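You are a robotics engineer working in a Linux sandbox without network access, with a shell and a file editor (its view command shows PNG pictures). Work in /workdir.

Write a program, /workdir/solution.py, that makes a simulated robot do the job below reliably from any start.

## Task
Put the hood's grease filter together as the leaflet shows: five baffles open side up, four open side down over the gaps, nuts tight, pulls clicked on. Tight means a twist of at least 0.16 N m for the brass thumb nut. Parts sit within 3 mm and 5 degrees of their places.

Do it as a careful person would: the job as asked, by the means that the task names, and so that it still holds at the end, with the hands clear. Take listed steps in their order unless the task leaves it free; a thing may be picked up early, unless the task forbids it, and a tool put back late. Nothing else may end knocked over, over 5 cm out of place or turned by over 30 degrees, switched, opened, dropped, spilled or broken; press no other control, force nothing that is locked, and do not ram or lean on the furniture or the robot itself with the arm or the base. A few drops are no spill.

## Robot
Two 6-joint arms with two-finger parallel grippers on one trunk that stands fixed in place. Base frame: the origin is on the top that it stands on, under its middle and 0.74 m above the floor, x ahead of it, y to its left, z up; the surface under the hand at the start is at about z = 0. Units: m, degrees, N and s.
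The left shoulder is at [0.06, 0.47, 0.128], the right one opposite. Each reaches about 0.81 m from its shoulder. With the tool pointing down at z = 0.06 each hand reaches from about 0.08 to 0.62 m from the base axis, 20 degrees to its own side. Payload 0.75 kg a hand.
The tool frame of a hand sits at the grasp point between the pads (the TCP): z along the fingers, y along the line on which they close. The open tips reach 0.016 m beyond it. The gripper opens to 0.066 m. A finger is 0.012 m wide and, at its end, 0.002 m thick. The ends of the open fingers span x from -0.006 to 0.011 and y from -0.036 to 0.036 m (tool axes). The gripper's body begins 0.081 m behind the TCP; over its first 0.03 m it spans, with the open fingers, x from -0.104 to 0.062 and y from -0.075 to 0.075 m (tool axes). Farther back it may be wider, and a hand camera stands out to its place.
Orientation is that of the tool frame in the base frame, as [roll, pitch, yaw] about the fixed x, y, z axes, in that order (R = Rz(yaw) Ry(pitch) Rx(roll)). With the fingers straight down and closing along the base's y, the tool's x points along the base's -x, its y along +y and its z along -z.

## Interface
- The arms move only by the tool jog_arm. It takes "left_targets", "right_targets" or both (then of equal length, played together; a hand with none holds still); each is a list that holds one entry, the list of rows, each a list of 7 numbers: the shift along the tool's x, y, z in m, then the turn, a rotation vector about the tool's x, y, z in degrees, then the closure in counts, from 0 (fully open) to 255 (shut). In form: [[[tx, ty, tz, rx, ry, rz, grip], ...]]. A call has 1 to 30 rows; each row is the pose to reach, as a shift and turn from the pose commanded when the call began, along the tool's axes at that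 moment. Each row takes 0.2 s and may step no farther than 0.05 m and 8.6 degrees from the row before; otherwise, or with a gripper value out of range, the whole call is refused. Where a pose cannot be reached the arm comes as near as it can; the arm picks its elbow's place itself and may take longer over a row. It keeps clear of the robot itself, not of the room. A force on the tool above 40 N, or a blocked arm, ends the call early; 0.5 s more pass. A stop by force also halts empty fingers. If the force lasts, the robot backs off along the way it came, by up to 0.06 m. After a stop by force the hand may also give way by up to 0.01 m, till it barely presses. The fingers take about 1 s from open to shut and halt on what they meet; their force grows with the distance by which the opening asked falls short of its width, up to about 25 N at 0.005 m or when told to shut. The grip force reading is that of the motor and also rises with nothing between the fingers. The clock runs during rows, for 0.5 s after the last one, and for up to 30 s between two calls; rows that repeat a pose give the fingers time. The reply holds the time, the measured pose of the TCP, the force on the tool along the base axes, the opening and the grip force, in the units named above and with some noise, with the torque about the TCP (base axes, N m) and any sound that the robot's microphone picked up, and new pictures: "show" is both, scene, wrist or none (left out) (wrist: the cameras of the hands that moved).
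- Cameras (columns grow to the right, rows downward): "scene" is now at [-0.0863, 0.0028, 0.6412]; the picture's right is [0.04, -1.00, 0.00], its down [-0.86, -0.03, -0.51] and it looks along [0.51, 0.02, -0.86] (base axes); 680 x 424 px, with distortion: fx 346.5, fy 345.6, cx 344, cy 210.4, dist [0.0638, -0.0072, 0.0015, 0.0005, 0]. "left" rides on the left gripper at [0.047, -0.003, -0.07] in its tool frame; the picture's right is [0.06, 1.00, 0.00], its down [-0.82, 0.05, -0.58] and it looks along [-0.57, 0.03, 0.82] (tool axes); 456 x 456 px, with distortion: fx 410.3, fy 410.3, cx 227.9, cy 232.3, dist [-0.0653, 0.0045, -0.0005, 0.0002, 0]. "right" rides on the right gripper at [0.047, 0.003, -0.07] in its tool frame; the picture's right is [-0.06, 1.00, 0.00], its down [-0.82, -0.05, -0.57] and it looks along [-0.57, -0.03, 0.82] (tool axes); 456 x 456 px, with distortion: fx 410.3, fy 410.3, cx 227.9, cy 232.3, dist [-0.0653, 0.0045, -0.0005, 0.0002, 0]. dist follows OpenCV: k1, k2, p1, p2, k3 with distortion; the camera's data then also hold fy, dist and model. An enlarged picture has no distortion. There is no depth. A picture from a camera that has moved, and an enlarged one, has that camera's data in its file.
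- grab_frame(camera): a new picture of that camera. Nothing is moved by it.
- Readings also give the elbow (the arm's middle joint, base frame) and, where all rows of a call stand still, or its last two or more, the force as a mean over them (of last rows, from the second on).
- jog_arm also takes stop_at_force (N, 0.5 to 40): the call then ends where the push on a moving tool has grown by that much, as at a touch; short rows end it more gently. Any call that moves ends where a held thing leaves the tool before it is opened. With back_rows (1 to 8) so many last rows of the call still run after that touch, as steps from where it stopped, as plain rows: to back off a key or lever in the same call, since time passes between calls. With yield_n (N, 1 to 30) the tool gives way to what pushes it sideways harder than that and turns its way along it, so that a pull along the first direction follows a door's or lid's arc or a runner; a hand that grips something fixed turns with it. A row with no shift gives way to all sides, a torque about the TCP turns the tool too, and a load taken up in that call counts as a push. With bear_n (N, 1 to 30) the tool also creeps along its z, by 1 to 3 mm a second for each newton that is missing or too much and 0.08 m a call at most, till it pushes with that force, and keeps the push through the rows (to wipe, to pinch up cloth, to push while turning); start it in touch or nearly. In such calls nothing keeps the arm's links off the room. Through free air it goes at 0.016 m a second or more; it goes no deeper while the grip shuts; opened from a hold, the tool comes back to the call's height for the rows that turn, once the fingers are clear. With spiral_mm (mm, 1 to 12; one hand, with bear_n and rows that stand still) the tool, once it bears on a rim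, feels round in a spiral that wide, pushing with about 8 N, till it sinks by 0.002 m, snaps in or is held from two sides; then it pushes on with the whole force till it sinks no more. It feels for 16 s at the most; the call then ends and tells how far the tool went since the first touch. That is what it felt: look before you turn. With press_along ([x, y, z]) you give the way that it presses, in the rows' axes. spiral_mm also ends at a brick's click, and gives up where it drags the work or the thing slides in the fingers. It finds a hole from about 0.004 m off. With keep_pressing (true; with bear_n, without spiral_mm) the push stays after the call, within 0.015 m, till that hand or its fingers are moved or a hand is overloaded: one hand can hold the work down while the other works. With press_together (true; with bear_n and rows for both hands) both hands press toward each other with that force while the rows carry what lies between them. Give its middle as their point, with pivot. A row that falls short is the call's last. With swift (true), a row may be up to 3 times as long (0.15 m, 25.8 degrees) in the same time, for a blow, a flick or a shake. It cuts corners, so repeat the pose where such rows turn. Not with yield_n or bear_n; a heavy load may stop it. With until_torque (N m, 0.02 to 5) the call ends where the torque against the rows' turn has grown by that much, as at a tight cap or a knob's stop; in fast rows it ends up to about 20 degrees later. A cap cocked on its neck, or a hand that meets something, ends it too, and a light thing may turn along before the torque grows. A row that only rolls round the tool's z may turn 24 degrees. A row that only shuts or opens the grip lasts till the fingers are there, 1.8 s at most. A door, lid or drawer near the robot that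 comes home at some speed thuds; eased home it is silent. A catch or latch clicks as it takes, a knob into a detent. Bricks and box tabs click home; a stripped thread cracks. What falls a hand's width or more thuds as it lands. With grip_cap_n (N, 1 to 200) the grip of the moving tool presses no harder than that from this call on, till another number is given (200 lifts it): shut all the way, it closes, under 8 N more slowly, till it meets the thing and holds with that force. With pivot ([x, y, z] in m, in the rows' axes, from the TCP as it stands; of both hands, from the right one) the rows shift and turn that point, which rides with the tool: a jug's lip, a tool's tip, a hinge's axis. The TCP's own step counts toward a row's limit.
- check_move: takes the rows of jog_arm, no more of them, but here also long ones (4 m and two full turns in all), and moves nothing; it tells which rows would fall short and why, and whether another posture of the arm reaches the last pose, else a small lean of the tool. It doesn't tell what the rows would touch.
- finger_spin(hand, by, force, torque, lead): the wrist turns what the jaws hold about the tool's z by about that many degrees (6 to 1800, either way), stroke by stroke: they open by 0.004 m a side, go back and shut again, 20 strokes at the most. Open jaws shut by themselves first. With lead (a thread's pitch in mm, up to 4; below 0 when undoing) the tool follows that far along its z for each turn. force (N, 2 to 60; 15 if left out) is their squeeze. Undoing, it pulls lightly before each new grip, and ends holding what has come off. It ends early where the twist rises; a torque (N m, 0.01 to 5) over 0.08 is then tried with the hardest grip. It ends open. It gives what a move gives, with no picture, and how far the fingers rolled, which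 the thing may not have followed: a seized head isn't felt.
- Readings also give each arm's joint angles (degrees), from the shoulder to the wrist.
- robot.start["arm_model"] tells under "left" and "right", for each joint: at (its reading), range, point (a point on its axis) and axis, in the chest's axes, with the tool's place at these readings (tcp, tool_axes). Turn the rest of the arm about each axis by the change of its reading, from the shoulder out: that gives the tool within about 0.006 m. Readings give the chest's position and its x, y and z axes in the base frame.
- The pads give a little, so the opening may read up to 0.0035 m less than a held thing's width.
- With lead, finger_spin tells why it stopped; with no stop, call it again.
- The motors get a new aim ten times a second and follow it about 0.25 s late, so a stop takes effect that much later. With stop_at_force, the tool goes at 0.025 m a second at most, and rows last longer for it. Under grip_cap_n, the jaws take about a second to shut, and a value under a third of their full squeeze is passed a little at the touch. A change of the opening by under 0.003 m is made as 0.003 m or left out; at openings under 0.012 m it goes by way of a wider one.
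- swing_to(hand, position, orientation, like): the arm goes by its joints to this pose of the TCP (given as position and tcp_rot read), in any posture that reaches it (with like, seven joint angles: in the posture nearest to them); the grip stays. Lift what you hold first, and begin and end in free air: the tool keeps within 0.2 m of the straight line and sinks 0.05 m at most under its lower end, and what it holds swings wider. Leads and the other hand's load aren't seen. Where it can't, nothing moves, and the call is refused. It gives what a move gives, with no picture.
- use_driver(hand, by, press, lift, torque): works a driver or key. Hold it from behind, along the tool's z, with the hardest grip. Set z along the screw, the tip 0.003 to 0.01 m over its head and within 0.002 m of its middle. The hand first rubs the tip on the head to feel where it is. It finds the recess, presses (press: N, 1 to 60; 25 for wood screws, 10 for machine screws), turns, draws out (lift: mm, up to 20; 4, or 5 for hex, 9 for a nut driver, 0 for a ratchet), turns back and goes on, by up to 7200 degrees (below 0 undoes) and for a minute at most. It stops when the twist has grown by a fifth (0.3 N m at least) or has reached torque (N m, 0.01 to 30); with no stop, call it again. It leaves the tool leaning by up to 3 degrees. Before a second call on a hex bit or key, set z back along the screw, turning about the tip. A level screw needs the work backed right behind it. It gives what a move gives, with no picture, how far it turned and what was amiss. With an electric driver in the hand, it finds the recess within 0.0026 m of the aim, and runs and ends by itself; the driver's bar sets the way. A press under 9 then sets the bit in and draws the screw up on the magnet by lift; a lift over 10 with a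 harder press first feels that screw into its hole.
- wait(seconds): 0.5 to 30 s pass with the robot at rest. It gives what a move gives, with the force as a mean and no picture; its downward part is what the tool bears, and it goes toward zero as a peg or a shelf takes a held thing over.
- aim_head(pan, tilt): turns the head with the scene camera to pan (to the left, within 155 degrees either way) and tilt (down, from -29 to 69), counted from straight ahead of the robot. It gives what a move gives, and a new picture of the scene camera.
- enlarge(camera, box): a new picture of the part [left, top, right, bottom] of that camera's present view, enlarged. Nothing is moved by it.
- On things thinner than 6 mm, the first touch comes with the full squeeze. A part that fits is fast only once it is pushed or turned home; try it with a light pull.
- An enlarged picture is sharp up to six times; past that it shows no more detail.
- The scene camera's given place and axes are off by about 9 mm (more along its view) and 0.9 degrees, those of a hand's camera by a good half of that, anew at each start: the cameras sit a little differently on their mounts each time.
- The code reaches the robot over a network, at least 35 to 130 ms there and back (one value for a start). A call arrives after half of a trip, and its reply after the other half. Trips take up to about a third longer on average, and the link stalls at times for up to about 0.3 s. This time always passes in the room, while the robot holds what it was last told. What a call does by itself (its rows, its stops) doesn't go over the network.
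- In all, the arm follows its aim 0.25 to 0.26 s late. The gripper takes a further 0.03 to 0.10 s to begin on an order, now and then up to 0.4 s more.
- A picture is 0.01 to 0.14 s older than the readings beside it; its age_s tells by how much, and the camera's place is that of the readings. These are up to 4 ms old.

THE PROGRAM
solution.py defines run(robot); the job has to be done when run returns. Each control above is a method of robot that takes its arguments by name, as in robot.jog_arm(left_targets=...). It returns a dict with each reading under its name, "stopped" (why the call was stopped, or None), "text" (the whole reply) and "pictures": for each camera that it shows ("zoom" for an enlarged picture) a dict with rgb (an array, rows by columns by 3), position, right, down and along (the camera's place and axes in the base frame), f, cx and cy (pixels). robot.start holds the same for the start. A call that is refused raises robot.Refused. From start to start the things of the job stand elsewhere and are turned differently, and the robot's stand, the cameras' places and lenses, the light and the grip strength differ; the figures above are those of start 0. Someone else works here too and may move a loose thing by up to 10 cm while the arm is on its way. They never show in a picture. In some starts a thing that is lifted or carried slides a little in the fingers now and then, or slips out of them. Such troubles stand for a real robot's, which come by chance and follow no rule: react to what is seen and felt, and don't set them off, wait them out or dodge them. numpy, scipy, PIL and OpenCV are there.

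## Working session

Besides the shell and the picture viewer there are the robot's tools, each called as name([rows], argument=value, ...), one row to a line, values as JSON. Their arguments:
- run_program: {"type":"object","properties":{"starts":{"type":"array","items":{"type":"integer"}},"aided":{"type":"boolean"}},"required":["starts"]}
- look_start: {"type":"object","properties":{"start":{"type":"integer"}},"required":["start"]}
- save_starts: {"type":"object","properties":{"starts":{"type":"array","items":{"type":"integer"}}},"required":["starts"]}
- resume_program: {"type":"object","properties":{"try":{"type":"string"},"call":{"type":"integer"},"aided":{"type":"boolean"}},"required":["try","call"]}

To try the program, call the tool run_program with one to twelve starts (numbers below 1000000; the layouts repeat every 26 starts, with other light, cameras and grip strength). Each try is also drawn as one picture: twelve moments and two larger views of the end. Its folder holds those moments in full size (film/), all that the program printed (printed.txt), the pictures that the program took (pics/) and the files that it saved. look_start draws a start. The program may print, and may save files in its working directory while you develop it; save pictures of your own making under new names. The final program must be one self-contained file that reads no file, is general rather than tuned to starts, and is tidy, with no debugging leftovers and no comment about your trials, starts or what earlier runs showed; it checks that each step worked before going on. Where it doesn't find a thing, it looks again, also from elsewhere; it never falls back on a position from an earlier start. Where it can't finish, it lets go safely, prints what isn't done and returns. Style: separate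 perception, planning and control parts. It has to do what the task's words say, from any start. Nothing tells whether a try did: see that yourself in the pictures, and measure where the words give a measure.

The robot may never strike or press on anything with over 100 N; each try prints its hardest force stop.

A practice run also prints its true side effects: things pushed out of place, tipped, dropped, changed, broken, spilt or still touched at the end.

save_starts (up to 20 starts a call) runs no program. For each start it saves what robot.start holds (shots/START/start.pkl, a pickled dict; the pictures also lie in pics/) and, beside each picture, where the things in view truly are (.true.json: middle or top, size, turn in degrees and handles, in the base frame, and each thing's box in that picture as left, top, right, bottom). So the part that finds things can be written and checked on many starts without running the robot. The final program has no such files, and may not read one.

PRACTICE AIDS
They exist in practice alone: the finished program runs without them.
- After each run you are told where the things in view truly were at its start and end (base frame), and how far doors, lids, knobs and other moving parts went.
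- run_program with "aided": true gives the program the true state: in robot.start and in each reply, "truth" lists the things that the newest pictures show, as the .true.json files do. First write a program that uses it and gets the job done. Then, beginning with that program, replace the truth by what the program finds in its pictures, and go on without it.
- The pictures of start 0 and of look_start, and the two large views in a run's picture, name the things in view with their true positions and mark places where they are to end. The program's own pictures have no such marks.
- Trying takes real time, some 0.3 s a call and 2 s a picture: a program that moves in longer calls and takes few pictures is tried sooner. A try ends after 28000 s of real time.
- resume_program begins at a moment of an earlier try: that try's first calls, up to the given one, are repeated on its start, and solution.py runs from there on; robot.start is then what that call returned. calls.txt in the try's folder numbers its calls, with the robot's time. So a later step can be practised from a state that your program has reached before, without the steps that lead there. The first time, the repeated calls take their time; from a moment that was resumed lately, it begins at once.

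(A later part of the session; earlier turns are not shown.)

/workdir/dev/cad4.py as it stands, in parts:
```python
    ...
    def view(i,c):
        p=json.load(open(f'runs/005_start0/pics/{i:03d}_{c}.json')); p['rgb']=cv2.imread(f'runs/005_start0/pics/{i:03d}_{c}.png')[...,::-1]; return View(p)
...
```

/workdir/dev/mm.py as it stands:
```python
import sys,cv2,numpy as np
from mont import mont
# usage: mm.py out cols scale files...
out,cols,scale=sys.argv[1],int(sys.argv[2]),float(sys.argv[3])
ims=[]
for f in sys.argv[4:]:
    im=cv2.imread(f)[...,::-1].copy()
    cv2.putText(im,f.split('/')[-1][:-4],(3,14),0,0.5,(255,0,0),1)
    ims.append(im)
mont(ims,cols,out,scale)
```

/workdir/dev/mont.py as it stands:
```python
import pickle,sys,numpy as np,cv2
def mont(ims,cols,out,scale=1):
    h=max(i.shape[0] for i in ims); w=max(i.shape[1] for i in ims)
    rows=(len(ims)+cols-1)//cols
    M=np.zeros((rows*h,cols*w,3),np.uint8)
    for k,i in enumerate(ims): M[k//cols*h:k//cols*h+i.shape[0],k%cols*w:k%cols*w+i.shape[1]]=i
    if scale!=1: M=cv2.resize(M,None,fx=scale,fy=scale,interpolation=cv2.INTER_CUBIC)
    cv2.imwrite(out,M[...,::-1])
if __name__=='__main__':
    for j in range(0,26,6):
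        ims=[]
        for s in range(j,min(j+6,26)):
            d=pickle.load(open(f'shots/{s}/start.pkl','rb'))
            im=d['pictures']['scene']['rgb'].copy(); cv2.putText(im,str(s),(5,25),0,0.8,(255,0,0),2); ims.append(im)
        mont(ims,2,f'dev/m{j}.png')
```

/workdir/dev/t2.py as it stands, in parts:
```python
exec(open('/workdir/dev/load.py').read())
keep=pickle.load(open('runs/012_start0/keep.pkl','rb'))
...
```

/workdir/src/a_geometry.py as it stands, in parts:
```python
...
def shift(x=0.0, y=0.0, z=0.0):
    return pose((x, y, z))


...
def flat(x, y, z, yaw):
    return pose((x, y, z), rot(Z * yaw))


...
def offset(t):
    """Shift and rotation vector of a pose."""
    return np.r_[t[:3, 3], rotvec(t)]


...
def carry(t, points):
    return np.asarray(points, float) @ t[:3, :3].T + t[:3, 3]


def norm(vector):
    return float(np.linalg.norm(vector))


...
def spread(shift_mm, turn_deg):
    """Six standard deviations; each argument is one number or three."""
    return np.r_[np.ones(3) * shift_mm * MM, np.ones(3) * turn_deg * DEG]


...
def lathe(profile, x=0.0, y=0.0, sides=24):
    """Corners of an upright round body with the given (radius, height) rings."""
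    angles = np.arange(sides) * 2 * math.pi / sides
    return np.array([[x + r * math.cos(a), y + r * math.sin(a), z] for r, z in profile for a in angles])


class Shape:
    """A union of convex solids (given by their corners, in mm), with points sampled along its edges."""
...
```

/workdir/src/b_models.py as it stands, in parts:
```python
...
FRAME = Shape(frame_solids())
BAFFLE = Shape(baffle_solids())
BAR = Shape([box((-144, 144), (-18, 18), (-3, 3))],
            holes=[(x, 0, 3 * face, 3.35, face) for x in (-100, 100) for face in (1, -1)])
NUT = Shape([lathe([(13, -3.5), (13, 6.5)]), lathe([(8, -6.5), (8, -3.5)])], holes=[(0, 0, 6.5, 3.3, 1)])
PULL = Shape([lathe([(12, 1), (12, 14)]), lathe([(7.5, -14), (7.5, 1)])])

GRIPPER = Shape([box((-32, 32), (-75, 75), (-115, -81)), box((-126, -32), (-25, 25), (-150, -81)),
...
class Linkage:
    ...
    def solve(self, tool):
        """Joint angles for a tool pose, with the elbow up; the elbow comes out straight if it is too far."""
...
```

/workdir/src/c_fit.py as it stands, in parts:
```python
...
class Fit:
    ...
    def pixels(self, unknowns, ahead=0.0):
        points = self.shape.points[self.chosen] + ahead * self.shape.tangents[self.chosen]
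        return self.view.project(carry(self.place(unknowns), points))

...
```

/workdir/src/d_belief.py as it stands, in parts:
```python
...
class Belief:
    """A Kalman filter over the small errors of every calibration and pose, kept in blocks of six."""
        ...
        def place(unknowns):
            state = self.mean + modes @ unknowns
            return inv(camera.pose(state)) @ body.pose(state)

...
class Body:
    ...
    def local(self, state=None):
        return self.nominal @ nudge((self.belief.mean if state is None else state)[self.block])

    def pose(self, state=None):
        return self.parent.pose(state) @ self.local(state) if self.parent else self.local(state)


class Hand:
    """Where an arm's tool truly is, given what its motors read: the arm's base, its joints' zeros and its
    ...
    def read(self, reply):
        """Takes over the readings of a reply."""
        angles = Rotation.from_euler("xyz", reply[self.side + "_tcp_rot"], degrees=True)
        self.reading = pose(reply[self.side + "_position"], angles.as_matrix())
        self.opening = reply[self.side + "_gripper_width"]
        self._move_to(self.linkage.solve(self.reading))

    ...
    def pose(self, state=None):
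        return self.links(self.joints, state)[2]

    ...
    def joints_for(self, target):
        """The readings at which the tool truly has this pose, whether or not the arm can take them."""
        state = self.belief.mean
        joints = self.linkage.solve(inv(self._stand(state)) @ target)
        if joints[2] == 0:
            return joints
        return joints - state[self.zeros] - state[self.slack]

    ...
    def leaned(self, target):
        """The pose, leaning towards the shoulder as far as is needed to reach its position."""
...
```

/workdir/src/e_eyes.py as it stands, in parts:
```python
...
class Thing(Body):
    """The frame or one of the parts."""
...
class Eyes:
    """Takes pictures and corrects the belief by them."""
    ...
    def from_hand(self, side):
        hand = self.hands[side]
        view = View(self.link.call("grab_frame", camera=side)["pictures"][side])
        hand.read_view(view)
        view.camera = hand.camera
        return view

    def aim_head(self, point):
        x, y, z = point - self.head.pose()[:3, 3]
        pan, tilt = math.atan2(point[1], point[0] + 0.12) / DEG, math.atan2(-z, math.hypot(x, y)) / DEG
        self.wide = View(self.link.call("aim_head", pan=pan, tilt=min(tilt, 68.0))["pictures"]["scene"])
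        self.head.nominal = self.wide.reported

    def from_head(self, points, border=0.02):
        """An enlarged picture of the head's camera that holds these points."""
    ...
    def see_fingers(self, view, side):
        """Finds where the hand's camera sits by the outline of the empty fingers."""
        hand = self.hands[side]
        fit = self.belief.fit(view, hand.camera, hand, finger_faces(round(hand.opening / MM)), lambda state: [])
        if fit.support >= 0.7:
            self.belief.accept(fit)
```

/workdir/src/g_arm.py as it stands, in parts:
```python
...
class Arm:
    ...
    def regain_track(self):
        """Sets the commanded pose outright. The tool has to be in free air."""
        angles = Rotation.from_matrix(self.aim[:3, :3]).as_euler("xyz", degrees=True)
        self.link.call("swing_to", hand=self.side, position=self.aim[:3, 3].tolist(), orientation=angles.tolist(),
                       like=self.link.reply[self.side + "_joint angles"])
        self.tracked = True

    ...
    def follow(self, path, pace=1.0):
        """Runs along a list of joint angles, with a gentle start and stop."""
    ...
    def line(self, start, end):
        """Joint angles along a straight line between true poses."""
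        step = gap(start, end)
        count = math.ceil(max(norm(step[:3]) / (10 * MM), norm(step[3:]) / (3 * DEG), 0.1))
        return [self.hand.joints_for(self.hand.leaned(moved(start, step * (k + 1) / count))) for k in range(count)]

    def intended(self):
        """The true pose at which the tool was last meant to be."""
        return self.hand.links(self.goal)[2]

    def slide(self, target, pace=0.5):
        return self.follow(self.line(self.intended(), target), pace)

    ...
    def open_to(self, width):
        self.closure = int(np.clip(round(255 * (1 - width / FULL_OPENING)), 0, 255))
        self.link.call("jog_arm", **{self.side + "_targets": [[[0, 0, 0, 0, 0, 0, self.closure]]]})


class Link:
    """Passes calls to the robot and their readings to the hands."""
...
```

```bash
cd /workdir && python - <<'E'
import re
s=open('src/b_models.py').read()
s=s.replace('''NUT = Shape([lathe([(13, -3.5), (13, 6.5)]), lathe([(8, -6.5), (8, -3.5)])], holes=[(0, 0, 6.5, 3.3, 1)])
PULL = Shape([lathe([(12, 1), (12, 14)]), lathe([(7.5, -14), (7.5, 1)])])
''','''NUT = Shape([lathe([(12.9, -3.2), (12.9, 5.5), (11.9, 6.5)]), lathe([(8, -6.5), (8, -3.2)])],
            holes=[(0, 0, 6.5, 3.3, 1), (0, 0, -6.5, 3.3, -1)])
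PULL = Shape([lathe([(12, 1), (12, 9.5), (8.5, 13.3), (4, 14)]), lathe([(5.7, -3), (5.7, 1)]),
              lathe([(7.8, -14), (7.8, -8), (5.7, -3)])])
''')
open('src/b_models.py','w').write(s)
E
cat > dev/load.py <<'E'
"""exec this to get the src modules plus debugging helpers (they live in module 'sol', so that states can be pickled)"""
import glob,os,sys,types
sys.path.insert(0,'/workdir/dev')
sol=sys.modules['sol']=types.ModuleType('sol')
for _f in sorted(glob.glob('/workdir/src/[a-z]_*.py'))+['/workdir/dev/helpers.py']: exec(compile(open(_f).read(),_f,'exec'),sol.__dict__)
globals().update({k:v for k,v in sol.__dict__.items() if not k.startswith('__') and k!='run'})
E
cat > dev/helpers.py <<'E'
import glob,os,sys,time,pickle
from mont import mont
np.set_printoptions(suppress=True,linewidth=200,precision=2)
def mmd(g): return np.r_[g[:3]*1000,g[3:]/DEG].round(1)
def draw(fit,k=1,im=None):
    if im is None: im=cv2.resize(fit.view.rgb,None,fx=k,fy=k,interpolation=cv2.INTER_CUBIC)
    if len(fit.chosen) and hasattr(fit,'found') and len(fit.found)==len(fit.chosen):
        for u,v,f in zip(fit.pixels(fit.unknowns,-0.0003),fit.pixels(fit.unknowns,0.0003),fit.found):
            cv2.line(im,tuple((((u+.5)*k-.5)*16).astype(int)),tuple((((v+.5)*k-.5)*16).astype(int)),(0,255,0) if f>.5 else (255,0,0),1,cv2.LINE_AA,4)
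    return im
def save(name,im): cv2.imwrite(name,np.ascontiguousarray(im[...,::-1]))
NAMES={id(FRAME):'frame',id(BAFFLE):'baffle',id(BAR):'bar',id(NUT):'nut',id(PULL):'pull'}
class Dbg:
    n=0; t0=time.time(); calls=0; time=0; file=None; view=None; im=None; name=None; row=0
def log(*a):
    if Dbg.file is None: Dbg.file=open('log.txt','a')
    print('[%d %.0fs]'%(Dbg.calls,Dbg.time),*a,file=Dbg.file,flush=True)
SHARED={k:v for k,v in globals().items() if isinstance(v,Shape)}
class _P(pickle.Pickler):
    def persistent_id(self,o):
        if isinstance(o,Shape):
            for k,v in SHARED.items():
                if v is o: return k
        if o is Dbg.robot: return 'robot'
class _U(pickle.Unpickler):
    def persistent_load(self,k): return Dbg.robot if k=='robot' else SHARED[k]
def checkpoint(state,name=''):
    os.makedirs('ck',exist_ok=True)
    with open('ck/%04d.pkl'%Dbg.calls,'wb') as f: _P(f).dump(state)
    log('CHECKPOINT',name)
def restore(run,call):
    with open('/workdir/runs/%s/ck/%04d.pkl'%(run,call),'rb') as f: state=_U(f).load()
    Dbg.calls=call
    return state
def instrument(robot,pics=True):
    Dbg.robot=robot
    os.makedirs('fits',exist_ok=True)
    f0=Belief.fit
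    def fit(self,view,camera,body,shape,blockers,*a,**k):
        t=time.time(); f=f0(self,view,camera,body,shape,blockers,*a,**k)
        name=NAMES.get(id(shape),'other'); ch=offset(inv(f.place(np.zeros(6)))@f.place(f.unknowns))
        log('  fit',name,'sup %.2f ext %.0f |u| %.1f'%(f.support,f.extent,norm(f.unknowns)),mmd(ch),'%.2fs'%(time.time()-t))
        if pics:
            if Dbg.view is not view: Dbg.view,Dbg.im,Dbg.name,Dbg.row=view,None,'fits/%04d.jpg'%Dbg.calls,0
            Dbg.im=im=draw(f,1,Dbg.im); Dbg.row+=1
            cv2.putText(im,'c%d %s %.2f'%(Dbg.calls,name,f.support),(4,14+13*Dbg.row),0,0.4,(255,255,0),1); cv2.imwrite(Dbg.name,im[...,::-1],[cv2.IMWRITE_JPEG_QUALITY,92])
        return f
    Belief.fit=fit
    c0=Link.call
    def call(self,name,**kw):
        try: r=c0(self,name,**kw)
        except Exception as e:
            log('REFUSED',name,e); raise
        Dbg.calls+=1; Dbg.time=r.get('time',Dbg.time)
        if r.get('stopped'): log('STOPPED',name,r['stopped'])
        extra=[l for l in r['text'].split('\n') if not l.startswith(('time','left_','right_','chest','head pan','left joints','right joints'))]
        if extra and name not in('enlarge','grab_frame','check_move'): log('TEXT',name,extra)
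        return r
    Link.call=call
    s0=Arm.settle
    def settle(self,target):
        b=self.bias.copy(); s0(self,target)
        log('  settle',self.side[0],mmd(gap(target,self.hand.pose())),'dq',(self.hand.joints-self.goal)/DEG,'bias',b/DEG)
        with open('/workdir/dev/settles.txt','a') as f: print(self.side,self.load,int(self.tracked),*self.goal,*(self.goal-self.hand.linkage.solve(self.aim)),*(self.hand.joints-self.goal),file=f)
    Arm.settle=settle
DOWN=rot(Y*math.pi)
def down(x,y,z,yaw=0,lean=0): return pose((x,y,z),rot(Z*yaw*DEG)@rot(-Y*lean*DEG)@DOWN)
E
cat > dev/x.py <<'E'
# experiment helpers
class W: pass
def setup(robot):
    w=sol.W(); w.belief=Belief(); w.hands={s:Hand(w.belief,s,robot.start) for s in SIDES}; w.link=Link(robot,w.hands); w.eyes=Eyes(w.link,w.belief)
    w.arms={s:Arm(w.link,w.hands[s]) for s in SIDES}; return w
def go(w,s,T):
    a=w.arms[s]; h=w.hands[s]; q=h.joints_for(h.leaned(T)); a.follow(np.linspace(a.goal,q,20)); log('go',s,mmd(gap(T,h.pose())))
def park(w,s):
    a=w.arms[s]; a.follow(np.linspace(a.goal,np.radians([60 if s=='left' else -60,-5,100,0,85,0]),20))
def add(w,shape,T,dev):
    t=Thing(w.belief,shape,T,dev); w.eyes.things.append(t); return t
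def F(w,s): return np.array(w.link.reply[s+'_force'])
def look(w,s,*things,least=.45):
    v=w.eyes.from_hand(s); return [w.eyes.see(v,t,least) for t in things]
def attach(w,s,t,dev):
    h=w.hands[s]; t.put(h,inv(h.pose())@t.pose(),dev)
def pick(w,s,t,g,opening,dev,centre=True):
    a=w.arms[s]; h=w.hands[s]
    go(w,s,shift(z=.10)@t.pose()@g); look(w,s,t); a.open_to(opening)
    a.slide(shift(z=.035)@t.pose()@g); look(w,s,t)
    a.slide(t.pose()@g,.3); log('at grasp',mmd(offset(inv(t.pose()@g)@h.pose())),F(w,s)); look(w,s,t); a.open_to(0); log('width',h.opening,F(w,s),mmd(offset(inv(t.pose()@g)@h.pose())))
    T=inv(h.pose())@t.pose()
    a.slide(shift(z=.09)@a.intended()); t.put(h,T,dev); log('lifted',h.opening,F(w,s)); look(w,s,t); log('in hand',mmd(offset(g@t.local())))
def hold_at(t,seat): return seat@inv(t.local())
E
cat > solution.py <<'E'
exec(open('/workdir/dev/load.py').read())
exec(open('/workdir/dev/x.py').read(),sol.__dict__); globals().update({k:v for k,v in sol.__dict__.items() if not k.startswith('__')})
def run(robot):
    instrument(robot); w=setup(robot); eyes,arms,hands=w.eyes,w.arms,w.hands
    for s in SIDES:
        arms[s].regain_track(); park(w,s)
    eyes.aim_head(np.array([.35,.07,0]))
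    w.frame=frame=add(w,FRAME,shift(.37,.07,0),spread((10,10,.05),(.02,.02,3)))
    eyes.see(eyes.from_head(carry(frame.pose(),FRAME.corners)),frame)
    for s,sg in (('right',-1),('left',1)):
        P=[down(.3,.1,.2),down(.25,.15,.13,-35,10),down(.36,.06,.12,30,0),down(.24,0.05,.1,0,-10)] if sg>0 else [down(.28,-.02,.2),down(.25,-.05,.13,35,10),down(.36,-.06,.12,70,0),down(.24,0.0,.1,0,-10)]
        go(w,s,down(.22,sg*.2,.15)); eyes.see_fingers(eyes.from_hand(s),s)
        arms[s].open_to(.05); eyes.see_fingers(eyes.from_hand(s),s); arms[s].open_to(.066)
        for T in P:
            go(w,s,T); eyes.see(eyes.from_hand(s),frame)
        if s=='right': park(w,s)
    a=arms['left']; g=frame.pose()@down(-.117,0.003,.13,-90)
    go(w,'left',g); look(w,'left',frame); g=frame.pose()@down(-.117,0.003,.13,-90)
    a.open_to(.055); a.slide(shift(z=-.095)@g); a.open_to(0)
    a.slide(shift(-.058,0,-.095)@g,.2); T=hands['left'].pose(); log('dragged',mmd(gap(g,T)),F(w,'left')); a.slide(T); a.open_to(.055); a.slide(shift(z=.095)@T)
    frame.put(None,shift(-.045)@frame.pose(),spread((6,6,.05),(.02,.02,2)))
    go(w,'left',down(.28,.1,.18)); look(w,'left',frame); log('frame',mmd(offset(frame.pose())))
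    checkpoint(w,'dragged')
    for y0,ys in ((.279,.096),(.395,.048)):
        b=add(w,BAFFLE,shift(.335,y0,.016),spread((6,5,.3),(.1,.1,2)))
        s='left'; h=hands[s]
        pick(w,s,b,down(-.025,0,.012),.046,spread((1,.7,1),(1,1,.7))); a.load=.05
        seat=lambda z=0: frame.pose()@shift(0,ys,.011+z)
        err=lambda: mmd(offset(inv(seat())@b.pose()))
        go(w,s,hold_at(b,seat(.09))); look(w,s,frame,b); log('err',err())
        a.slide(hold_at(b,seat(.029))); look(w,s,frame,b); log('err',err())
        a.settle(hold_at(b,seat(.029))); look(w,s,frame,b); log('err',err(),F(w,s))
        for z in (.02,.012,.004,-.002):
            a.slide(hold_at(b,seat(z)),.1); look(w,s,frame,b); log('err',z,err(),F(w,s),h.opening)
        T=b.pose(); a.open_to(.039); a.load=0; b.put(frame,shift(0,ys,.011),spread(1,.5)); look(w,s,frame,b); log('released',err())
        a.slide(shift(z=.09)@a.intended()); look(w,s,frame,b); log('after',err())
        checkpoint(w,'baffle')
E
```

```text
(no output)
```

run_program(starts=[0])

```text
start 0: the program crashed; ended at 0 s after 0 calls; force stops 0; side effects: none; picture: runs/013_start0/film.png
truly, at the start (base frame, m): filter frame middle [0.37, 0.07, 0.025], turned -90.0 degrees; filter baffle middle [0.33, 0.511, 0.016], turned 90.0 degrees; filter baffle middle [0.33, 0.453, 0.016], turned 90.0 degrees; filter baffle middle [0.33, 0.395, 0.016], turned -90.0 degrees; filter baffle middle [0.33, 0.337, 0.016], turned 90.0 degrees; filter baffle middle [0.33, 0.279, 0.016], turned -90.0 degrees; filter baffle middle [0.323, -0.12, 0.016], turned 90.0 degrees; filter baffle middle [0.323, -0.176, 0.016], turned -90.0 degrees; filter baffle middle [0.323, -0.232, 0.016], turned 90.0 degrees; filter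 baffle middle [0.324, -0.288, 0.016], turned 90.0 degrees; blue clamp bar middle [0.493, 0.395, 0.021], turned -90.0 degrees; blue clamp bar middle [0.486, -0.245, 0.021], turned -90.0 degrees; black pull middle [0.39, -0.34, 0.023], turned 90.0 degrees; black pull middle [0.071, -0.299, 0.014], turned -29.0 degrees; brass thumb nut middle [0.279, -0.489, 0.007], turned -25.0 degrees; brass thumb nut middle [0.115, -0.09, 0.007], turned -2.0 degrees
truly, at the end (base frame, m): filter frame middle [0.37, 0.07, 0.025], turned -90.0 degrees; filter baffle middle [0.33, 0.511, 0.016], turned 90.0 degrees; filter baffle middle [0.33, 0.453, 0.016], turned 90.0 degrees; filter baffle middle [0.33, 0.395, 0.016], turned -90.0 degrees; filter baffle middle [0.33, 0.337, 0.016], turned 90.0 degrees; filter baffle middle [0.33, 0.279, 0.016], turned -90.0 degrees; filter baffle middle [0.323, -0.12, 0.016], turned 90.0 degrees; filter baffle middle [0.323, -0.176, 0.016], turned -90.0 degrees; filter baffle middle [0.323, -0.232, 0.016], turned 90.0 degrees; filter baffle middle [0.324, -0.288, 0.016], turned 90.0 degrees; blue clamp bar middle [0.493, 0.395, 0.021], turned -90.0 degrees; blue clamp bar middle [0.486, -0.245, 0.021], turned -90.0 degrees; black pull middle [0.39, -0.34, 0.023], turned 90.0 degrees; black pull middle [0.071, -0.299, 0.014], turned -29.0 degrees; brass thumb nut middle [0.279, -0.489, 0.007], turned -25.0 degrees; brass thumb nut middle [0.115, -0.09, 0.007], turned -2.0 degrees
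Traceback (most recent call last):
  File "solution.py", line 4, in run
    instrument(robot); w=setup(robot); eyes,arms,hands=w.eyes,w.arms,w.hands
                         ~~~~~^^^^^^^
  File "<string>", line 4, in setup
NameError: name 'sol' is not defined
```

```bash
cd /workdir && sed -i 's/w=sol.W()/w=W()/' dev/x.py && python -c "
exec(open('solution.py').read())
print('ok')"
```

```text
ok
```

run_program(starts=[0])

```text
start 0: the program ran to its end; ended at 123 s after 101 calls; force stops 0; side effects: none; picture: runs/014_start0/film.png
truly, at the start (base frame, m): filter frame middle [0.37, 0.07, 0.025], turned -90.0 degrees; filter baffle middle [0.33, 0.511, 0.016], turned 90.0 degrees; filter baffle middle [0.33, 0.453, 0.016], turned 90.0 degrees; filter baffle middle [0.33, 0.395, 0.016], turned -90.0 degrees; filter baffle middle [0.33, 0.337, 0.016], turned 90.0 degrees; filter baffle middle [0.33, 0.279, 0.016], turned -90.0 degrees; filter baffle middle [0.323, -0.12, 0.016], turned 90.0 degrees; filter baffle middle [0.323, -0.176, 0.016], turned -90.0 degrees; filter baffle middle [0.323, -0.232, 0.016], turned 90.0 degrees; filter baffle middle [0.324, -0.288, 0.016], turned 90.0 degrees; blue clamp bar middle [0.493, 0.395, 0.021], turned -90.0 degrees; blue clamp bar middle [0.486, -0.245, 0.021], turned -90.0 degrees; black pull middle [0.39, -0.34, 0.023], turned 90.0 degrees; black pull middle [0.071, -0.299, 0.014], turned -29.0 degrees; brass thumb nut middle [0.279, -0.489, 0.007], turned -25.0 degrees; brass thumb nut middle [0.115, -0.09, 0.007], turned -2.0 degrees
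truly, at the end (base frame, m): filter frame middle [0.325, 0.076, 0.025], turned -89.0 degrees; filter baffle middle [0.33, 0.511, 0.016], turned 90.0 degrees; filter baffle middle [0.33, 0.453, 0.016], turned 90.0 degrees; filter baffle middle [0.324, 0.123, 0.011], turned -89.0 degrees; filter baffle middle [0.33, 0.337, 0.016], turned 90.0 degrees; filter baffle middle [0.323, 0.171, 0.011], turned -89.0 degrees; filter baffle middle [0.323, -0.12, 0.016], turned 90.0 degrees; filter baffle middle [0.323, -0.176, 0.016], turned -90.0 degrees; filter baffle middle [0.323, -0.232, 0.016], turned 90.0 degrees; filter baffle middle [0.324, -0.288, 0.016], turned 90.0 degrees; blue clamp bar middle [0.493, 0.395, 0.021], turned -90.0 degrees; blue clamp bar middle [0.486, -0.245, 0.021], turned -90.0 degrees; black pull middle [0.39, -0.34, 0.023], turned 90.0 degrees; black pull middle [0.071, -0.299, 0.014], turned -29.0 degrees; brass thumb nut middle [0.279, -0.489, 0.007], turned -25.0 degrees; brass thumb nut middle [0.115, -0.09, 0.007], turned -2.0 degrees
```

```bash
cd /workdir && sed -n '/dragged/,$p' runs/014_start0/log.txt | cut -c1-170; ls runs/014_start0/fits; python dev/mm.py dev/a.png 4 0.9 $(ls runs/014_start0/fits/*.jpg | tail -24 | head -12)
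```

```text
[40 61s] dragged [-43.2   3.3 -94.3  -0.2  -0.6   1.5] [ 5.9 -6.1 -4.8]
[44 68s] go left [-0.1 -0.6 -0.3  0.2 -0.1  0.1]
[45 68s]   fit frame sup 0.82 ext 256 |u| 0.7 [-0.9  4.5 -0.  -0.   0.   0.6] 0.12s
[45 68s] frame [331.2  74.6  -0.   -0.   -0.    0.8]
[45 68s] CHECKPOINT dragged
[46 71s] go left [ 0.6 -0.7  0.  -0.1 -0.2  0. ]
[47 71s]   fit baffle sup 0.94 ext 90 |u| 0.8 [ 0.5  0.4  0.9 -0.1 -0.1  0.4] 0.09s
[50 74s]   fit baffle sup 0.81 ext 97 |u| 1.1 [ 0.4 -0.5  0.4 -0.1 -0.1  0.1] 0.08s
[51 75s] at grasp [-0.9 -0.6 -0.1  0.  -0.1  0.1] [ 0.  -0.3  3.2]
[52 75s]   fit baffle sup 0.75 ext 94 |u| 1.4 [ 0.6 -0.2 -0.3  0.1 -0.1 -0.2] 0.07s
[53 76s] width 0.0315 [ 1.3 -0.5  9.7] [ 0.3  0.2  0.9  0.2 -0.1 -0.1]
[54 78s] lifted 0.0315 [-1.4 -1.3 -3.9]
[55 78s]   fit baffle sup 0.83 ext 85 |u| 1.5 [ 0.5  0.2 -1.2  0.1 -0.8 -0. ] 0.10s
[55 78s] in hand [ 0.8  0.  -0.2  0.2 -0.7 -0.1]
[56 80s] go left [-0.9 -0.8 -0.  -0.2 -0.  -0.1]
[57 80s]   fit frame sup 0.77 ext 36 |u| 1.2 [-0.7 -1.2  0.6 -0.1 -0.  -0. ] 0.05s
[57 80s]   fit baffle sup 0.81 ext 87 |u| 0.8 [ 0.3 -0.  -0.2  0.   0.   0. ] 0.06s
[57 80s] err [ 0.4 -0.  89.8 -0.1  0.  -0.1]
[59 82s]   fit frame sup 0.84 ext 99 |u| 2.2 [ 0.3  1.4 -0.8  0.1  0.1 -0. ] 0.06s
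[59 82s]   fit baffle sup 0.80 ext 87 |u| 0.4 [ 0.1  0.  -0.  -0.  -0.   0. ] 0.06s
[59 82s] err [ 0.3 -1.9 30.3 -0.3 -0.1  0. ]
[60 85s]   settle l [ 0.3 -1.2  0.1 -0.2 -0.1  0. ] dq [-0.06  0.04 -0.09 -0.05 -0.16 -0.05] bias [0. 0. 0. 0. 0. 0.]
[61 85s]   fit frame sup 0.79 ext 102 |u| 0.4 [-0.  0. -0. -0. -0. -0.] 0.06s
[61 85s]   fit baffle sup 0.79 ext 87 |u| 0.2 [ 0. -0. -0. -0.  0.  0.] 0.06s
[61 85s] err [ 0.2 -1.3 29.2 -0.2 -0.1  0.1] [-0.7 -0.6 -1.7]
[63 87s]   fit frame sup 0.85 ext 100 |u| 1.3 [ 0.3 -0.   0.2 -0.  -0.  -0. ] 0.06s
[63 87s]   fit baffle sup 0.71 ext 87 |u| 0.3 [ 0.1  0.  -0.   0.   0.  -0. ] 0.06s
[63 87s] err 0.02 [-0.4 -0.1 20.5  0.1  0.2 -0.1] [-0.3 -0.7  3.7] 0.0315
[65 88s]   fit frame sup 0.88 ext 78 |u| 1.4 [-0.2 -0.2 -0.1 -0.   0.  -0. ] 0.06s
[65 88s]   fit baffle sup 0.42 ext 85 |u| 0.1 [0. 0. 0. 0. 0. 0.] 0.06s
[65 88s] err 0.012 [-0.1 -0.4 14.5 -0.1 -0.  -0.1] [-1.3  0.5  8.7] 0.0315
[67 90s]   fit frame sup 0.85 ext 52 |u| 0.4 [ 0.1 -0.1  0.  -0.  -0.   0. ] 0.06s
[67 90s]   fit baffle sup 0.65 ext 82 |u| 0.4 [ 0.1  0.  -0.  -0.1  0.   0. ] 0.06s
[67 90s] err 0.004 [ 0.7 -0.6  5.3 -0.1 -0.2 -0.1] [ 0.8 -0.9  2.4] 0.0312
[69 92s]   fit frame sup 0.81 ext 57 |u| 1.6 [ 0.2  0.1  0.1  0.  -0.  -0. ] 0.05s
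[69 92s]   fit baffle sup 0.63 ext 82 |u| 0.6 [-0.  0.  0.  0. -0.  0.] 0.05s
[69 92s] err -0.002 [ 0.5 -0.6 -0.7 -0.2 -0.2 -0.1] [-0.5 -0.8  3.8] 0.0312
[71 93s]   fit frame sup 0.82 ext 60 |u| 2.3 [ 0.   0.3 -0.3  0.1  0.   0. ] 0.06s
[71 93s]   fit baffle sup 0.85 ext 83 |u| 1.4 [ 0.6 -0.2 -0.8 -0.  -0.4  0.3] 0.06s
[71 93s] released [ 0.6 -0.2 -0.8 -0.  -0.4  0.3]
[73 95s]   fit frame sup 0.76 ext 198 |u| 1.0 [-0.4  0.7 -0.3  0.1  0.1  0. ] 0.09s
[73 95s]   fit baffle sup 0.82 ext 93 |u| 1.1 [ 0.2 -0.1 -0.  -0.2  0.  -0. ] 0.06s
[73 95s] after [ 0.8 -0.3 -0.7 -0.2 -0.4  0.3]
[73 95s] CHECKPOINT baffle
[74 98s] go left [ 1.4 -0.5  0.2  0.2 -0.1  0. ]
[75 98s]   fit baffle sup 0.93 ext 90 |u| 0.9 [-2.   1.   0.8  0.  -0.1  0.3] 0.11s
[78 100s]   fit baffle sup 0.78 ext 97 |u| 1.8 [ 0.7 -1.1 -0.  -0.1  0.   0.1] 0.08s
[79 102s] at grasp [-0.8 -0.3 -0.4  0.  -0.2 -0. ] [ 0.7 -1.3  2.3]
[80 102s]   fit baffle sup 0.74 ext 93 |u| 1.7 [ 0.8  0.2 -0.3  0.1 -0.  -0.2] 0.09s
[81 103s] width 0.0312 [ 1.3 -0.4  4.8] [ 0.2 -0.5 -0.4  0.1 -0.1 -0.2]
[82 106s] lifted 0.0312 [ 1.1  0.5 -2.4]
[83 106s]   fit baffle sup 0.84 ext 86 |u| 1.4 [ 0.7 -0.3 -0.9  0.2 -0.7  0.1] 0.07s
[83 106s] in hand [ 0.8  0.1 -1.3  0.3 -0.6 -0.1]
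[84 108s] go left [-1.3  0.8  0.5  0.2  0.1  0.1]
[85 108s]   fit frame sup 0.75 ext 104 |u| 0.9 [ 0.6  0.7 -0.4  0.1 -0.   0. ] 0.06s
[85 108s]   fit baffle sup 0.82 ext 86 |u| 0.7 [ 0.4 -0.  -0.1 -0.   0.  -0. ] 0.06s
[85 108s] err [-1.   0.2 90.8  0.1  0.1 -0. ]
[87 110s]   fit frame sup 0.83 ext 113 |u| 0.6 [-0.3  0.3 -0.3  0.1  0.   0. ] 0.05s
[87 110s]   fit baffle sup 0.81 ext 86 |u| 0.4 [ 0.1  0.  -0.  -0.  -0.  -0. ] 0.05s
[87 110s] err [ 0.8 -1.3 28.9  0.1  0.1  0.1]
[88 113s]   settle l [-0.6  1.1 -2.1  0.5  0.3 -0. ] dq [-0.02  0.3  -0.03  0.1   0.3  -0.07] bias [-0.03  0.02 -0.05 -0.03 -0.1  -0.03]
[89 113s]   fit frame sup 0.84 ext 112 |u| 1.1 [-0.1 -0.2  0.3 -0.  -0.   0. ] 0.05s
[89 113s]   fit baffle sup 0.78 ext 86 |u| 0.2 [ 0.1  0.  -0.  -0.   0.  -0. ] 0.05s
[89 113s] err [-0.3  1.1 26.5  0.5  0.3 -0.1] [-1.4  3.  -2.5]
[91 115s]   fit frame sup 0.86 ext 128 |u| 0.9 [ 0.1  0.1  0.1  0.  -0.   0. ] 0.06s
[91 115s]   fit baffle sup 0.76 ext 86 |u| 0.3 [ 0.1 -0.  -0.  -0.   0.   0. ] 0.05s
[91 115s] err 0.02 [ 1.4 -0.9 21.8 -0.4 -0.3  0.2] [-0.5 -0.5  2.9] 0.0312
[93 116s]   fit frame sup 0.83 ext 82 |u| 0.6 [-0.1  0.1 -0.   0.   0.   0. ] 0.05s
[93 116s]   fit baffle sup 0.82 ext 86 |u| 0.1 [ 0.  0. -0. -0.  0.  0.] 0.06s
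[93 116s] err 0.012 [ 1.  -0.3 13.5 -0.4 -0.4  0.1] [ 0.6 -0.5  1.5] 0.0312
[95 118s]   fit frame sup 0.87 ext 58 |u| 0.7 [ 0.1 -0.   0.1 -0.  -0.   0. ] 0.05s
[95 118s]   fit baffle sup 0.83 ext 86 |u| 0.1 [ 0. -0. -0. -0.  0.  0.] 0.06s
[95 118s] err 0.004 [ 1.  -0.1  6.  -0.4 -0.3  0.1] [ 0.7 -1.7  2.1] 0.0312
[97 119s]   fit frame sup 0.80 ext 57 |u| 0.4 [-0.  -0.1  0.1 -0.  -0.  -0. ] 0.04s
[97 119s]   fit baffle sup 0.83 ext 86 |u| 0.1 [ 0.1 -0.  -0.   0.   0.   0. ] 0.06s
[97 119s] err -0.002 [ 1.3 -0.4 -0.7 -0.4 -0.3  0.1] [ 1.  -0.8  2.3] 0.0312
[99 120s]   fit frame sup 0.84 ext 66 |u| 0.5 [-0.1 -0.   0.1 -0.   0.  -0. ] 0.05s
[99 120s]   fit baffle sup 0.87 ext 91 |u| 1.6 [ 0.7 -0.3 -1.  -0.  -0.6  0.1] 0.06s
[99 120s] released [ 0.6 -0.3 -0.9 -0.  -0.5  0.1]
[101 123s]   fit frame sup 0.79 ext 241 |u| 0.7 [-0.4  0.4 -0.4  0.1  0.1  0. ] 0.08s
[101 123s]   fit baffle sup 0.80 ext 92 |u| 0.9 [ 0.3 -0.  -0.  -0.2  0.  -0. ] 0.06s
[101 123s] after [ 0.9 -0.4 -0.9 -0.2 -0.5  0.1]
[101 123s] CHECKPOINT baffle
0006.jpg
0008.jpg
0010.jpg
0013.jpg
0015.jpg
0017.jpg
0019.jpg
0023.jpg
0025.jpg
0028.jpg
0030.jpg
0032.jpg
0034.jpg
0036.jpg
0045.jpg
0047.jpg
0050.jpg
0052.jpg
0055.jpg
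0057.jpg
0059.jpg
0061.jpg
0063.jpg
0065.jpg
0067.jpg
0069.jpg
0071.jpg
0073.jpg
0075.jpg
0078.jpg
0080.jpg
0083.jpg
0085.jpg
0087.jpg
0089.jpg
0091.jpg
0093.jpg
0095.jpg
0097.jpg
0099.jpg
0101.jpg
```

View /workdir/dev/a.png

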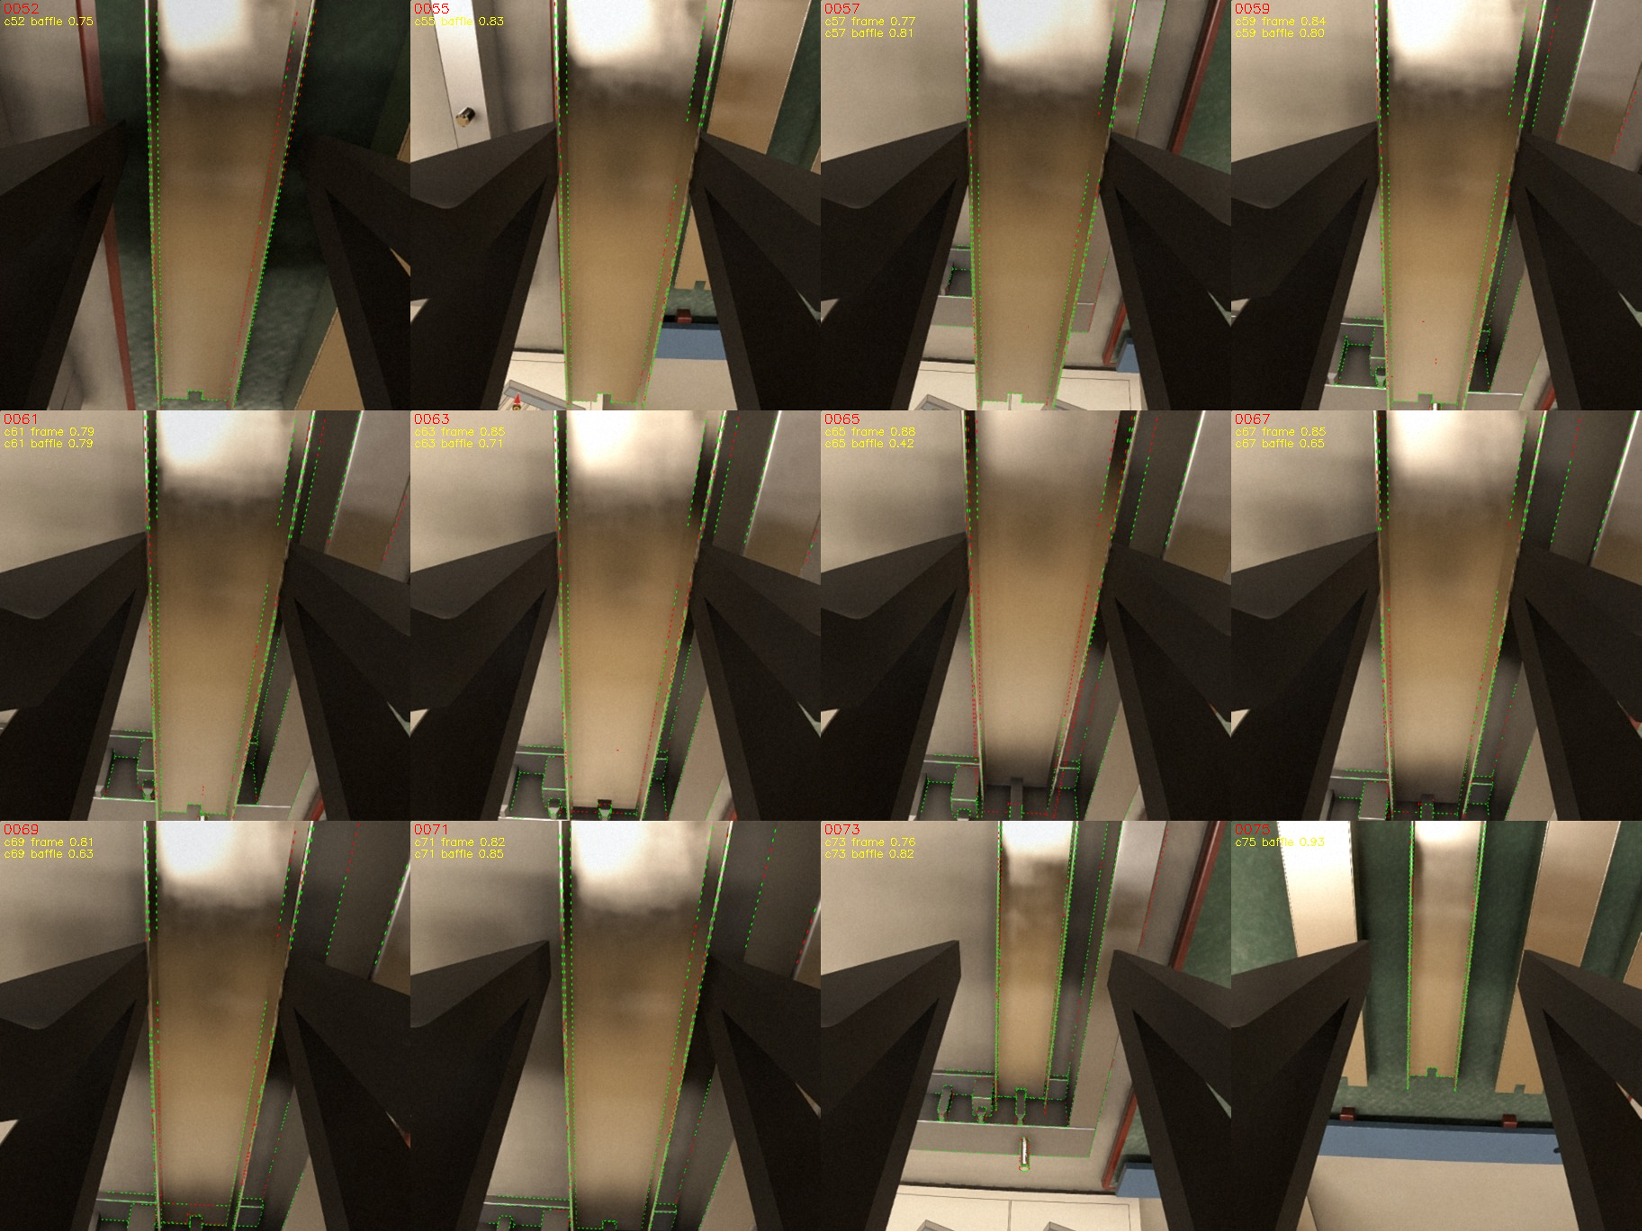

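```bash
cd /workdir && cat > solution.py <<'E'
exec(open('/workdir/dev/load.py').read())
exec(open('/workdir/dev/x.py').read(),sol.__dict__); globals().update({k:v for k,v in sol.__dict__.items() if not k.startswith('__')})
def head(w,pts,*things):
    v=w.eyes.from_head(np.array(pts)); return [w.eyes.see(v,t,.45) for t in things]
def run(robot):
    instrument(robot); w=restore('014_start0',101); eyes,arms,hands,frame=w.eyes,w.arms,w.hands,w.frame
    s='left'; a=arms[s]; h=hands[s]
    b=w.bar=add(w,BAR,flat(.497,.395,.021,-90*DEG),spread((6,5,.3),(.1,.1,2)))
    pick(w,s,b,down(0,0,.0125),.05,spread((1,.7,.5),(.5,.4,.7))); a.load=.1
    seat=lambda z=0: frame.pose()@flat(.121,0,.031+z,-90*DEG)
    err=lambda: mmd(offset(inv(seat())@b.pose()))
    go(w,s,hold_at(b,seat(.09))); look(w,s,frame,b); log('err',err())
    a.slide(hold_at(b,seat(.026))); look(w,s,frame,b); log('err',err())
    head(w,carry(b.pose(),BAR.corners),frame,b); log('err',err())
    a.settle(hold_at(b,seat(.025))); look(w,s,frame,b); log('err',err(),F(w,s))
    head(w,carry(b.pose(),BAR.corners),frame,b); log('err',err())
    checkpoint(w,'bar hover')
    for z in (.021,.018,.015,.012,.009):
        a.slide(hold_at(b,seat(z)),.1); look(w,s,frame,b); log('err',z,err(),F(w,s),h.opening)
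    head(w,carry(b.pose(),BAR.corners),frame,b); log('err',err())
    checkpoint(w,'bar down')
E
```

```text
(no output)
```

resume_program(try="014_start0", call=101)

```text
start 0: the program ran to its end; ended at 149 s after 29 calls; force stops 0; side effects: filter bar is still touched; picture: runs/015_start0/film.png
truly, at the start (base frame, m): filter frame middle [0.37, 0.07, 0.025], turned -90.0 degrees; filter baffle middle [0.33, 0.511, 0.016], turned 90.0 degrees; filter baffle middle [0.33, 0.453, 0.016], turned 90.0 degrees; filter baffle middle [0.33, 0.395, 0.016], turned -90.0 degrees; filter baffle middle [0.33, 0.337, 0.016], turned 90.0 degrees; filter baffle middle [0.33, 0.279, 0.016], turned -90.0 degrees; filter baffle middle [0.323, -0.12, 0.016], turned 90.0 degrees; filter baffle middle [0.323, -0.176, 0.016], turned -90.0 degrees; filter baffle middle [0.323, -0.232, 0.016], turned 90.0 degrees; filter baffle middle [0.324, -0.288, 0.016], turned 90.0 degrees; blue clamp bar middle [0.493, 0.395, 0.021], turned -90.0 degrees; blue clamp bar middle [0.486, -0.245, 0.021], turned -90.0 degrees; black pull middle [0.39, -0.34, 0.023], turned 90.0 degrees; black pull middle [0.071, -0.299, 0.014], turned -29.0 degrees; brass thumb nut middle [0.279, -0.489, 0.007], turned -25.0 degrees; brass thumb nut middle [0.115, -0.09, 0.007], turned -2.0 degrees
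truly, at the end (base frame, m): filter frame middle [0.325, 0.076, 0.025], turned -89.0 degrees; filter baffle middle [0.33, 0.511, 0.016], turned 90.0 degrees; filter baffle middle [0.33, 0.453, 0.016], turned 90.0 degrees; filter baffle middle [0.324, 0.123, 0.011], turned -89.0 degrees; filter baffle middle [0.33, 0.337, 0.016], turned 90.0 degrees; filter baffle middle [0.323, 0.171, 0.011], turned -89.0 degrees; filter baffle middle [0.323, -0.12, 0.016], turned 90.0 degrees; filter baffle middle [0.323, -0.176, 0.016], turned -90.0 degrees; filter baffle middle [0.323, -0.232, 0.016], turned 90.0 degrees; filter baffle middle [0.324, -0.288, 0.016], turned 90.0 degrees; blue clamp bar middle [0.446, 0.076, 0.044], turned -89.0 degrees; blue clamp bar middle [0.486, -0.245, 0.021], turned -90.0 degrees; black pull middle [0.39, -0.34, 0.023], turned 90.0 degrees; black pull middle [0.071, -0.299, 0.014], turned -29.0 degrees; brass thumb nut middle [0.279, -0.489, 0.007], turned -25.0 degrees; brass thumb nut middle [0.115, -0.09, 0.007], turned -2.0 degrees
```

```bash
cd /workdir && cat runs/015_start0/log.txt | cut -c1-170;  python dev/mm.py dev/a.png 3 0.8 $(ls runs/015_start0/fits/*.jpg | sed -n '1p;4p;5p;6p;7p;8p;12p;14p;15p')
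```

```text
[102 126s] go left [-0.4  1.8  2.5  0.1 -0.1  0.1]
[103 126s]   fit bar sup 0.99 ext 32 |u| 0.3 [-1.7  0.1  0.1  0.   0.1  0.1] 0.07s
[106 129s]   fit bar sup 0.98 ext 35 |u| 0.3 [-0.2 -0.   0.1  0.   0.1  0. ] 0.06s
[107 131s] at grasp [ 0.   1.6 -2.5 -0.2 -0.  -0.1] [ 0.4 -0.1  1.7]
[108 131s]   fit bar sup 0.96 ext 30 |u| 0.3 [ 0.   0.1  0.  -0.  -0.   0. ] 0.04s
[109 132s] width 0.0356 [ 2.  -0.5  8.5] [ 0.2  1.  -1.9 -0.2  0.   0. ]
[110 134s] lifted 0.0356 [ 0.5 -0.5 -4.9]
[111 134s]   fit bar sup 0.81 ext 28 |u| 1.6 [-0.1  1.1 -0.1  0.  -0.1 -0. ] 0.05s
[111 134s] in hand [ 0.1 -0.  -2.  -0.2 -0.1  0. ]
[112 137s] go left [ 0.1  0.6  1.6 -0.2 -0.3 -0. ]
[113 137s]   fit frame sup 0.98 ext 7 |u| 0.4 [-0.   0.5 -0.3  0.1  0.   0. ] 0.04s
[113 137s]   fit bar sup 0.96 ext 28 |u| 0.4 [ 0.1 -0.  -0.1 -0.   0.  -0. ] 0.03s
[113 137s] err [-0.  -0.2 91.8  0.2 -0.4 -0.1]
[115 139s]   fit frame sup 0.90 ext 36 |u| 1.3 [ 0.4  0.9  0.3 -0.   0.   0.1] 0.05s
[115 139s]   fit bar sup 0.98 ext 28 |u| 0.2 [ 0.   0.  -0.1 -0.  -0.  -0. ] 0.03s
[115 139s] err [ 1.7  0.1 28.7  0.3 -0.4 -0.1]
[116 139s]   fit frame sup 0.81 ext 266 |u| 1.7 [ 0.4  0.2  0.5 -0.  -0.   0.1] 0.11s
[116 139s]   fit bar sup 0.96 ext 70 |u| 1.3 [ 0.4  0.  -0.   0.   0.2 -0.1] 0.05s
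[116 139s] err [ 2.1  0.1 28.7  0.4 -0.2 -0.2]
[117 142s]   settle l [-0.5 -0.3 -0.8 -0.  -0.1 -0.2] dq [-0.08 -0.08  0.3   0.06 -0.29  0.15] bias [-0.05  0.2  -0.07  0.03  0.08 -0.07]
[118 142s]   fit frame sup 0.89 ext 40 |u| 0.3 [-0.1  0.  -0.  -0.   0.  -0. ] 0.05s
[118 142s]   fit bar sup 0.97 ext 28 |u| 0.2 [-0.  0. -0. -0. -0.  0.] 0.03s
[118 142s] err [ 0.3 -0.7 24.6  0.1 -0.2 -0.3] [-1.6  1.6 -3.3]
[119 142s]   fit frame sup 0.80 ext 261 |u| 0.7 [-0.  -0.   0.1 -0.  -0.   0. ] 0.08s
[119 142s]   fit bar sup 0.95 ext 70 |u| 0.7 [-0.1  0.   0.   0.   0.  -0. ] 0.04s
[119 142s] err [ 0.2 -0.7 24.6  0.1 -0.2 -0.3]
[119 142s] CHECKPOINT bar hover
[121 144s]   fit frame sup 0.92 ext 40 |u| 0.6 [-0.1 -0.   0.  -0.   0.  -0. ] 0.04s
[121 144s]   fit bar sup 0.97 ext 28 |u| 0.2 [-0.  0. -0. -0. -0.  0.] 0.03s
[121 144s] err 0.021 [ 0.3 -0.6 23.3  0.  -0.1 -0.1] [-1.7  1.   0.9] 0.0356
[123 145s]   fit frame sup 0.95 ext 39 |u| 0.2 [ 0.  0. -0. -0.  0. -0.] 0.05s
[123 145s]   fit bar sup 0.98 ext 28 |u| 0.2 [-0.  0. -0. -0. -0.  0.] 0.04s
[123 145s] err 0.018 [ 1.   0.3 22.3  0.2 -0.4 -0.1] [ 0.1 -0.2  0.4] 0.0356
[125 146s]   fit frame sup 0.88 ext 53 |u| 1.5 [-0.2  0.1 -0.2  0.   0.  -0. ] 0.04s
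[125 146s]   fit bar sup 0.97 ext 28 |u| 0.3 [ 0. -0. -0. -0.  0.  0.] 0.03s
[125 146s] err 0.015 [ 1.1  0.4 20.4  0.3 -0.5 -0. ] [ 3.3 -3.2  9.9] 0.0356
[127 148s]   fit frame sup 0.75 ext 78 |u| 0.8 [-0.  -0.2  0.1 -0.  -0.  -0. ] 0.05s
[127 148s]   fit bar sup 0.92 ext 28 |u| 0.2 [ 0. -0. -0.  0.  0.  0.] 0.04s
[127 148s] err 0.012 [ 0.6  0.1 14.4  0.3 -0.4 -0. ] [-2.4  2.6 -0.4] 0.0356
[129 149s]   fit frame sup 0.85 ext 93 |u| 1.1 [-0.   0.3 -0.1  0.  -0.  -0. ] 0.05s
[129 149s]   fit bar sup 0.95 ext 27 |u| 0.1 [ 0. -0. -0. -0.  0.  0.] 0.03s
[129 149s] err 0.009 [ 0.9  0.6 13.3  0.4 -0.6  0. ] [ 0.1 -0.6 -0.4] 0.0356
[130 149s]   fit frame sup 0.75 ext 269 |u| 0.3 [-0.  -0.   0.1  0.   0.  -0. ] 0.10s
[130 149s]   fit bar sup 0.98 ext 66 |u| 2.0 [ 0.1 -0.  -0.2  0.1  0.1 -0.1] 0.05s
[130 149s] err [ 1.   0.5 13.2  0.5 -0.5 -0. ]
[130 149s] CHECKPOINT bar down
```

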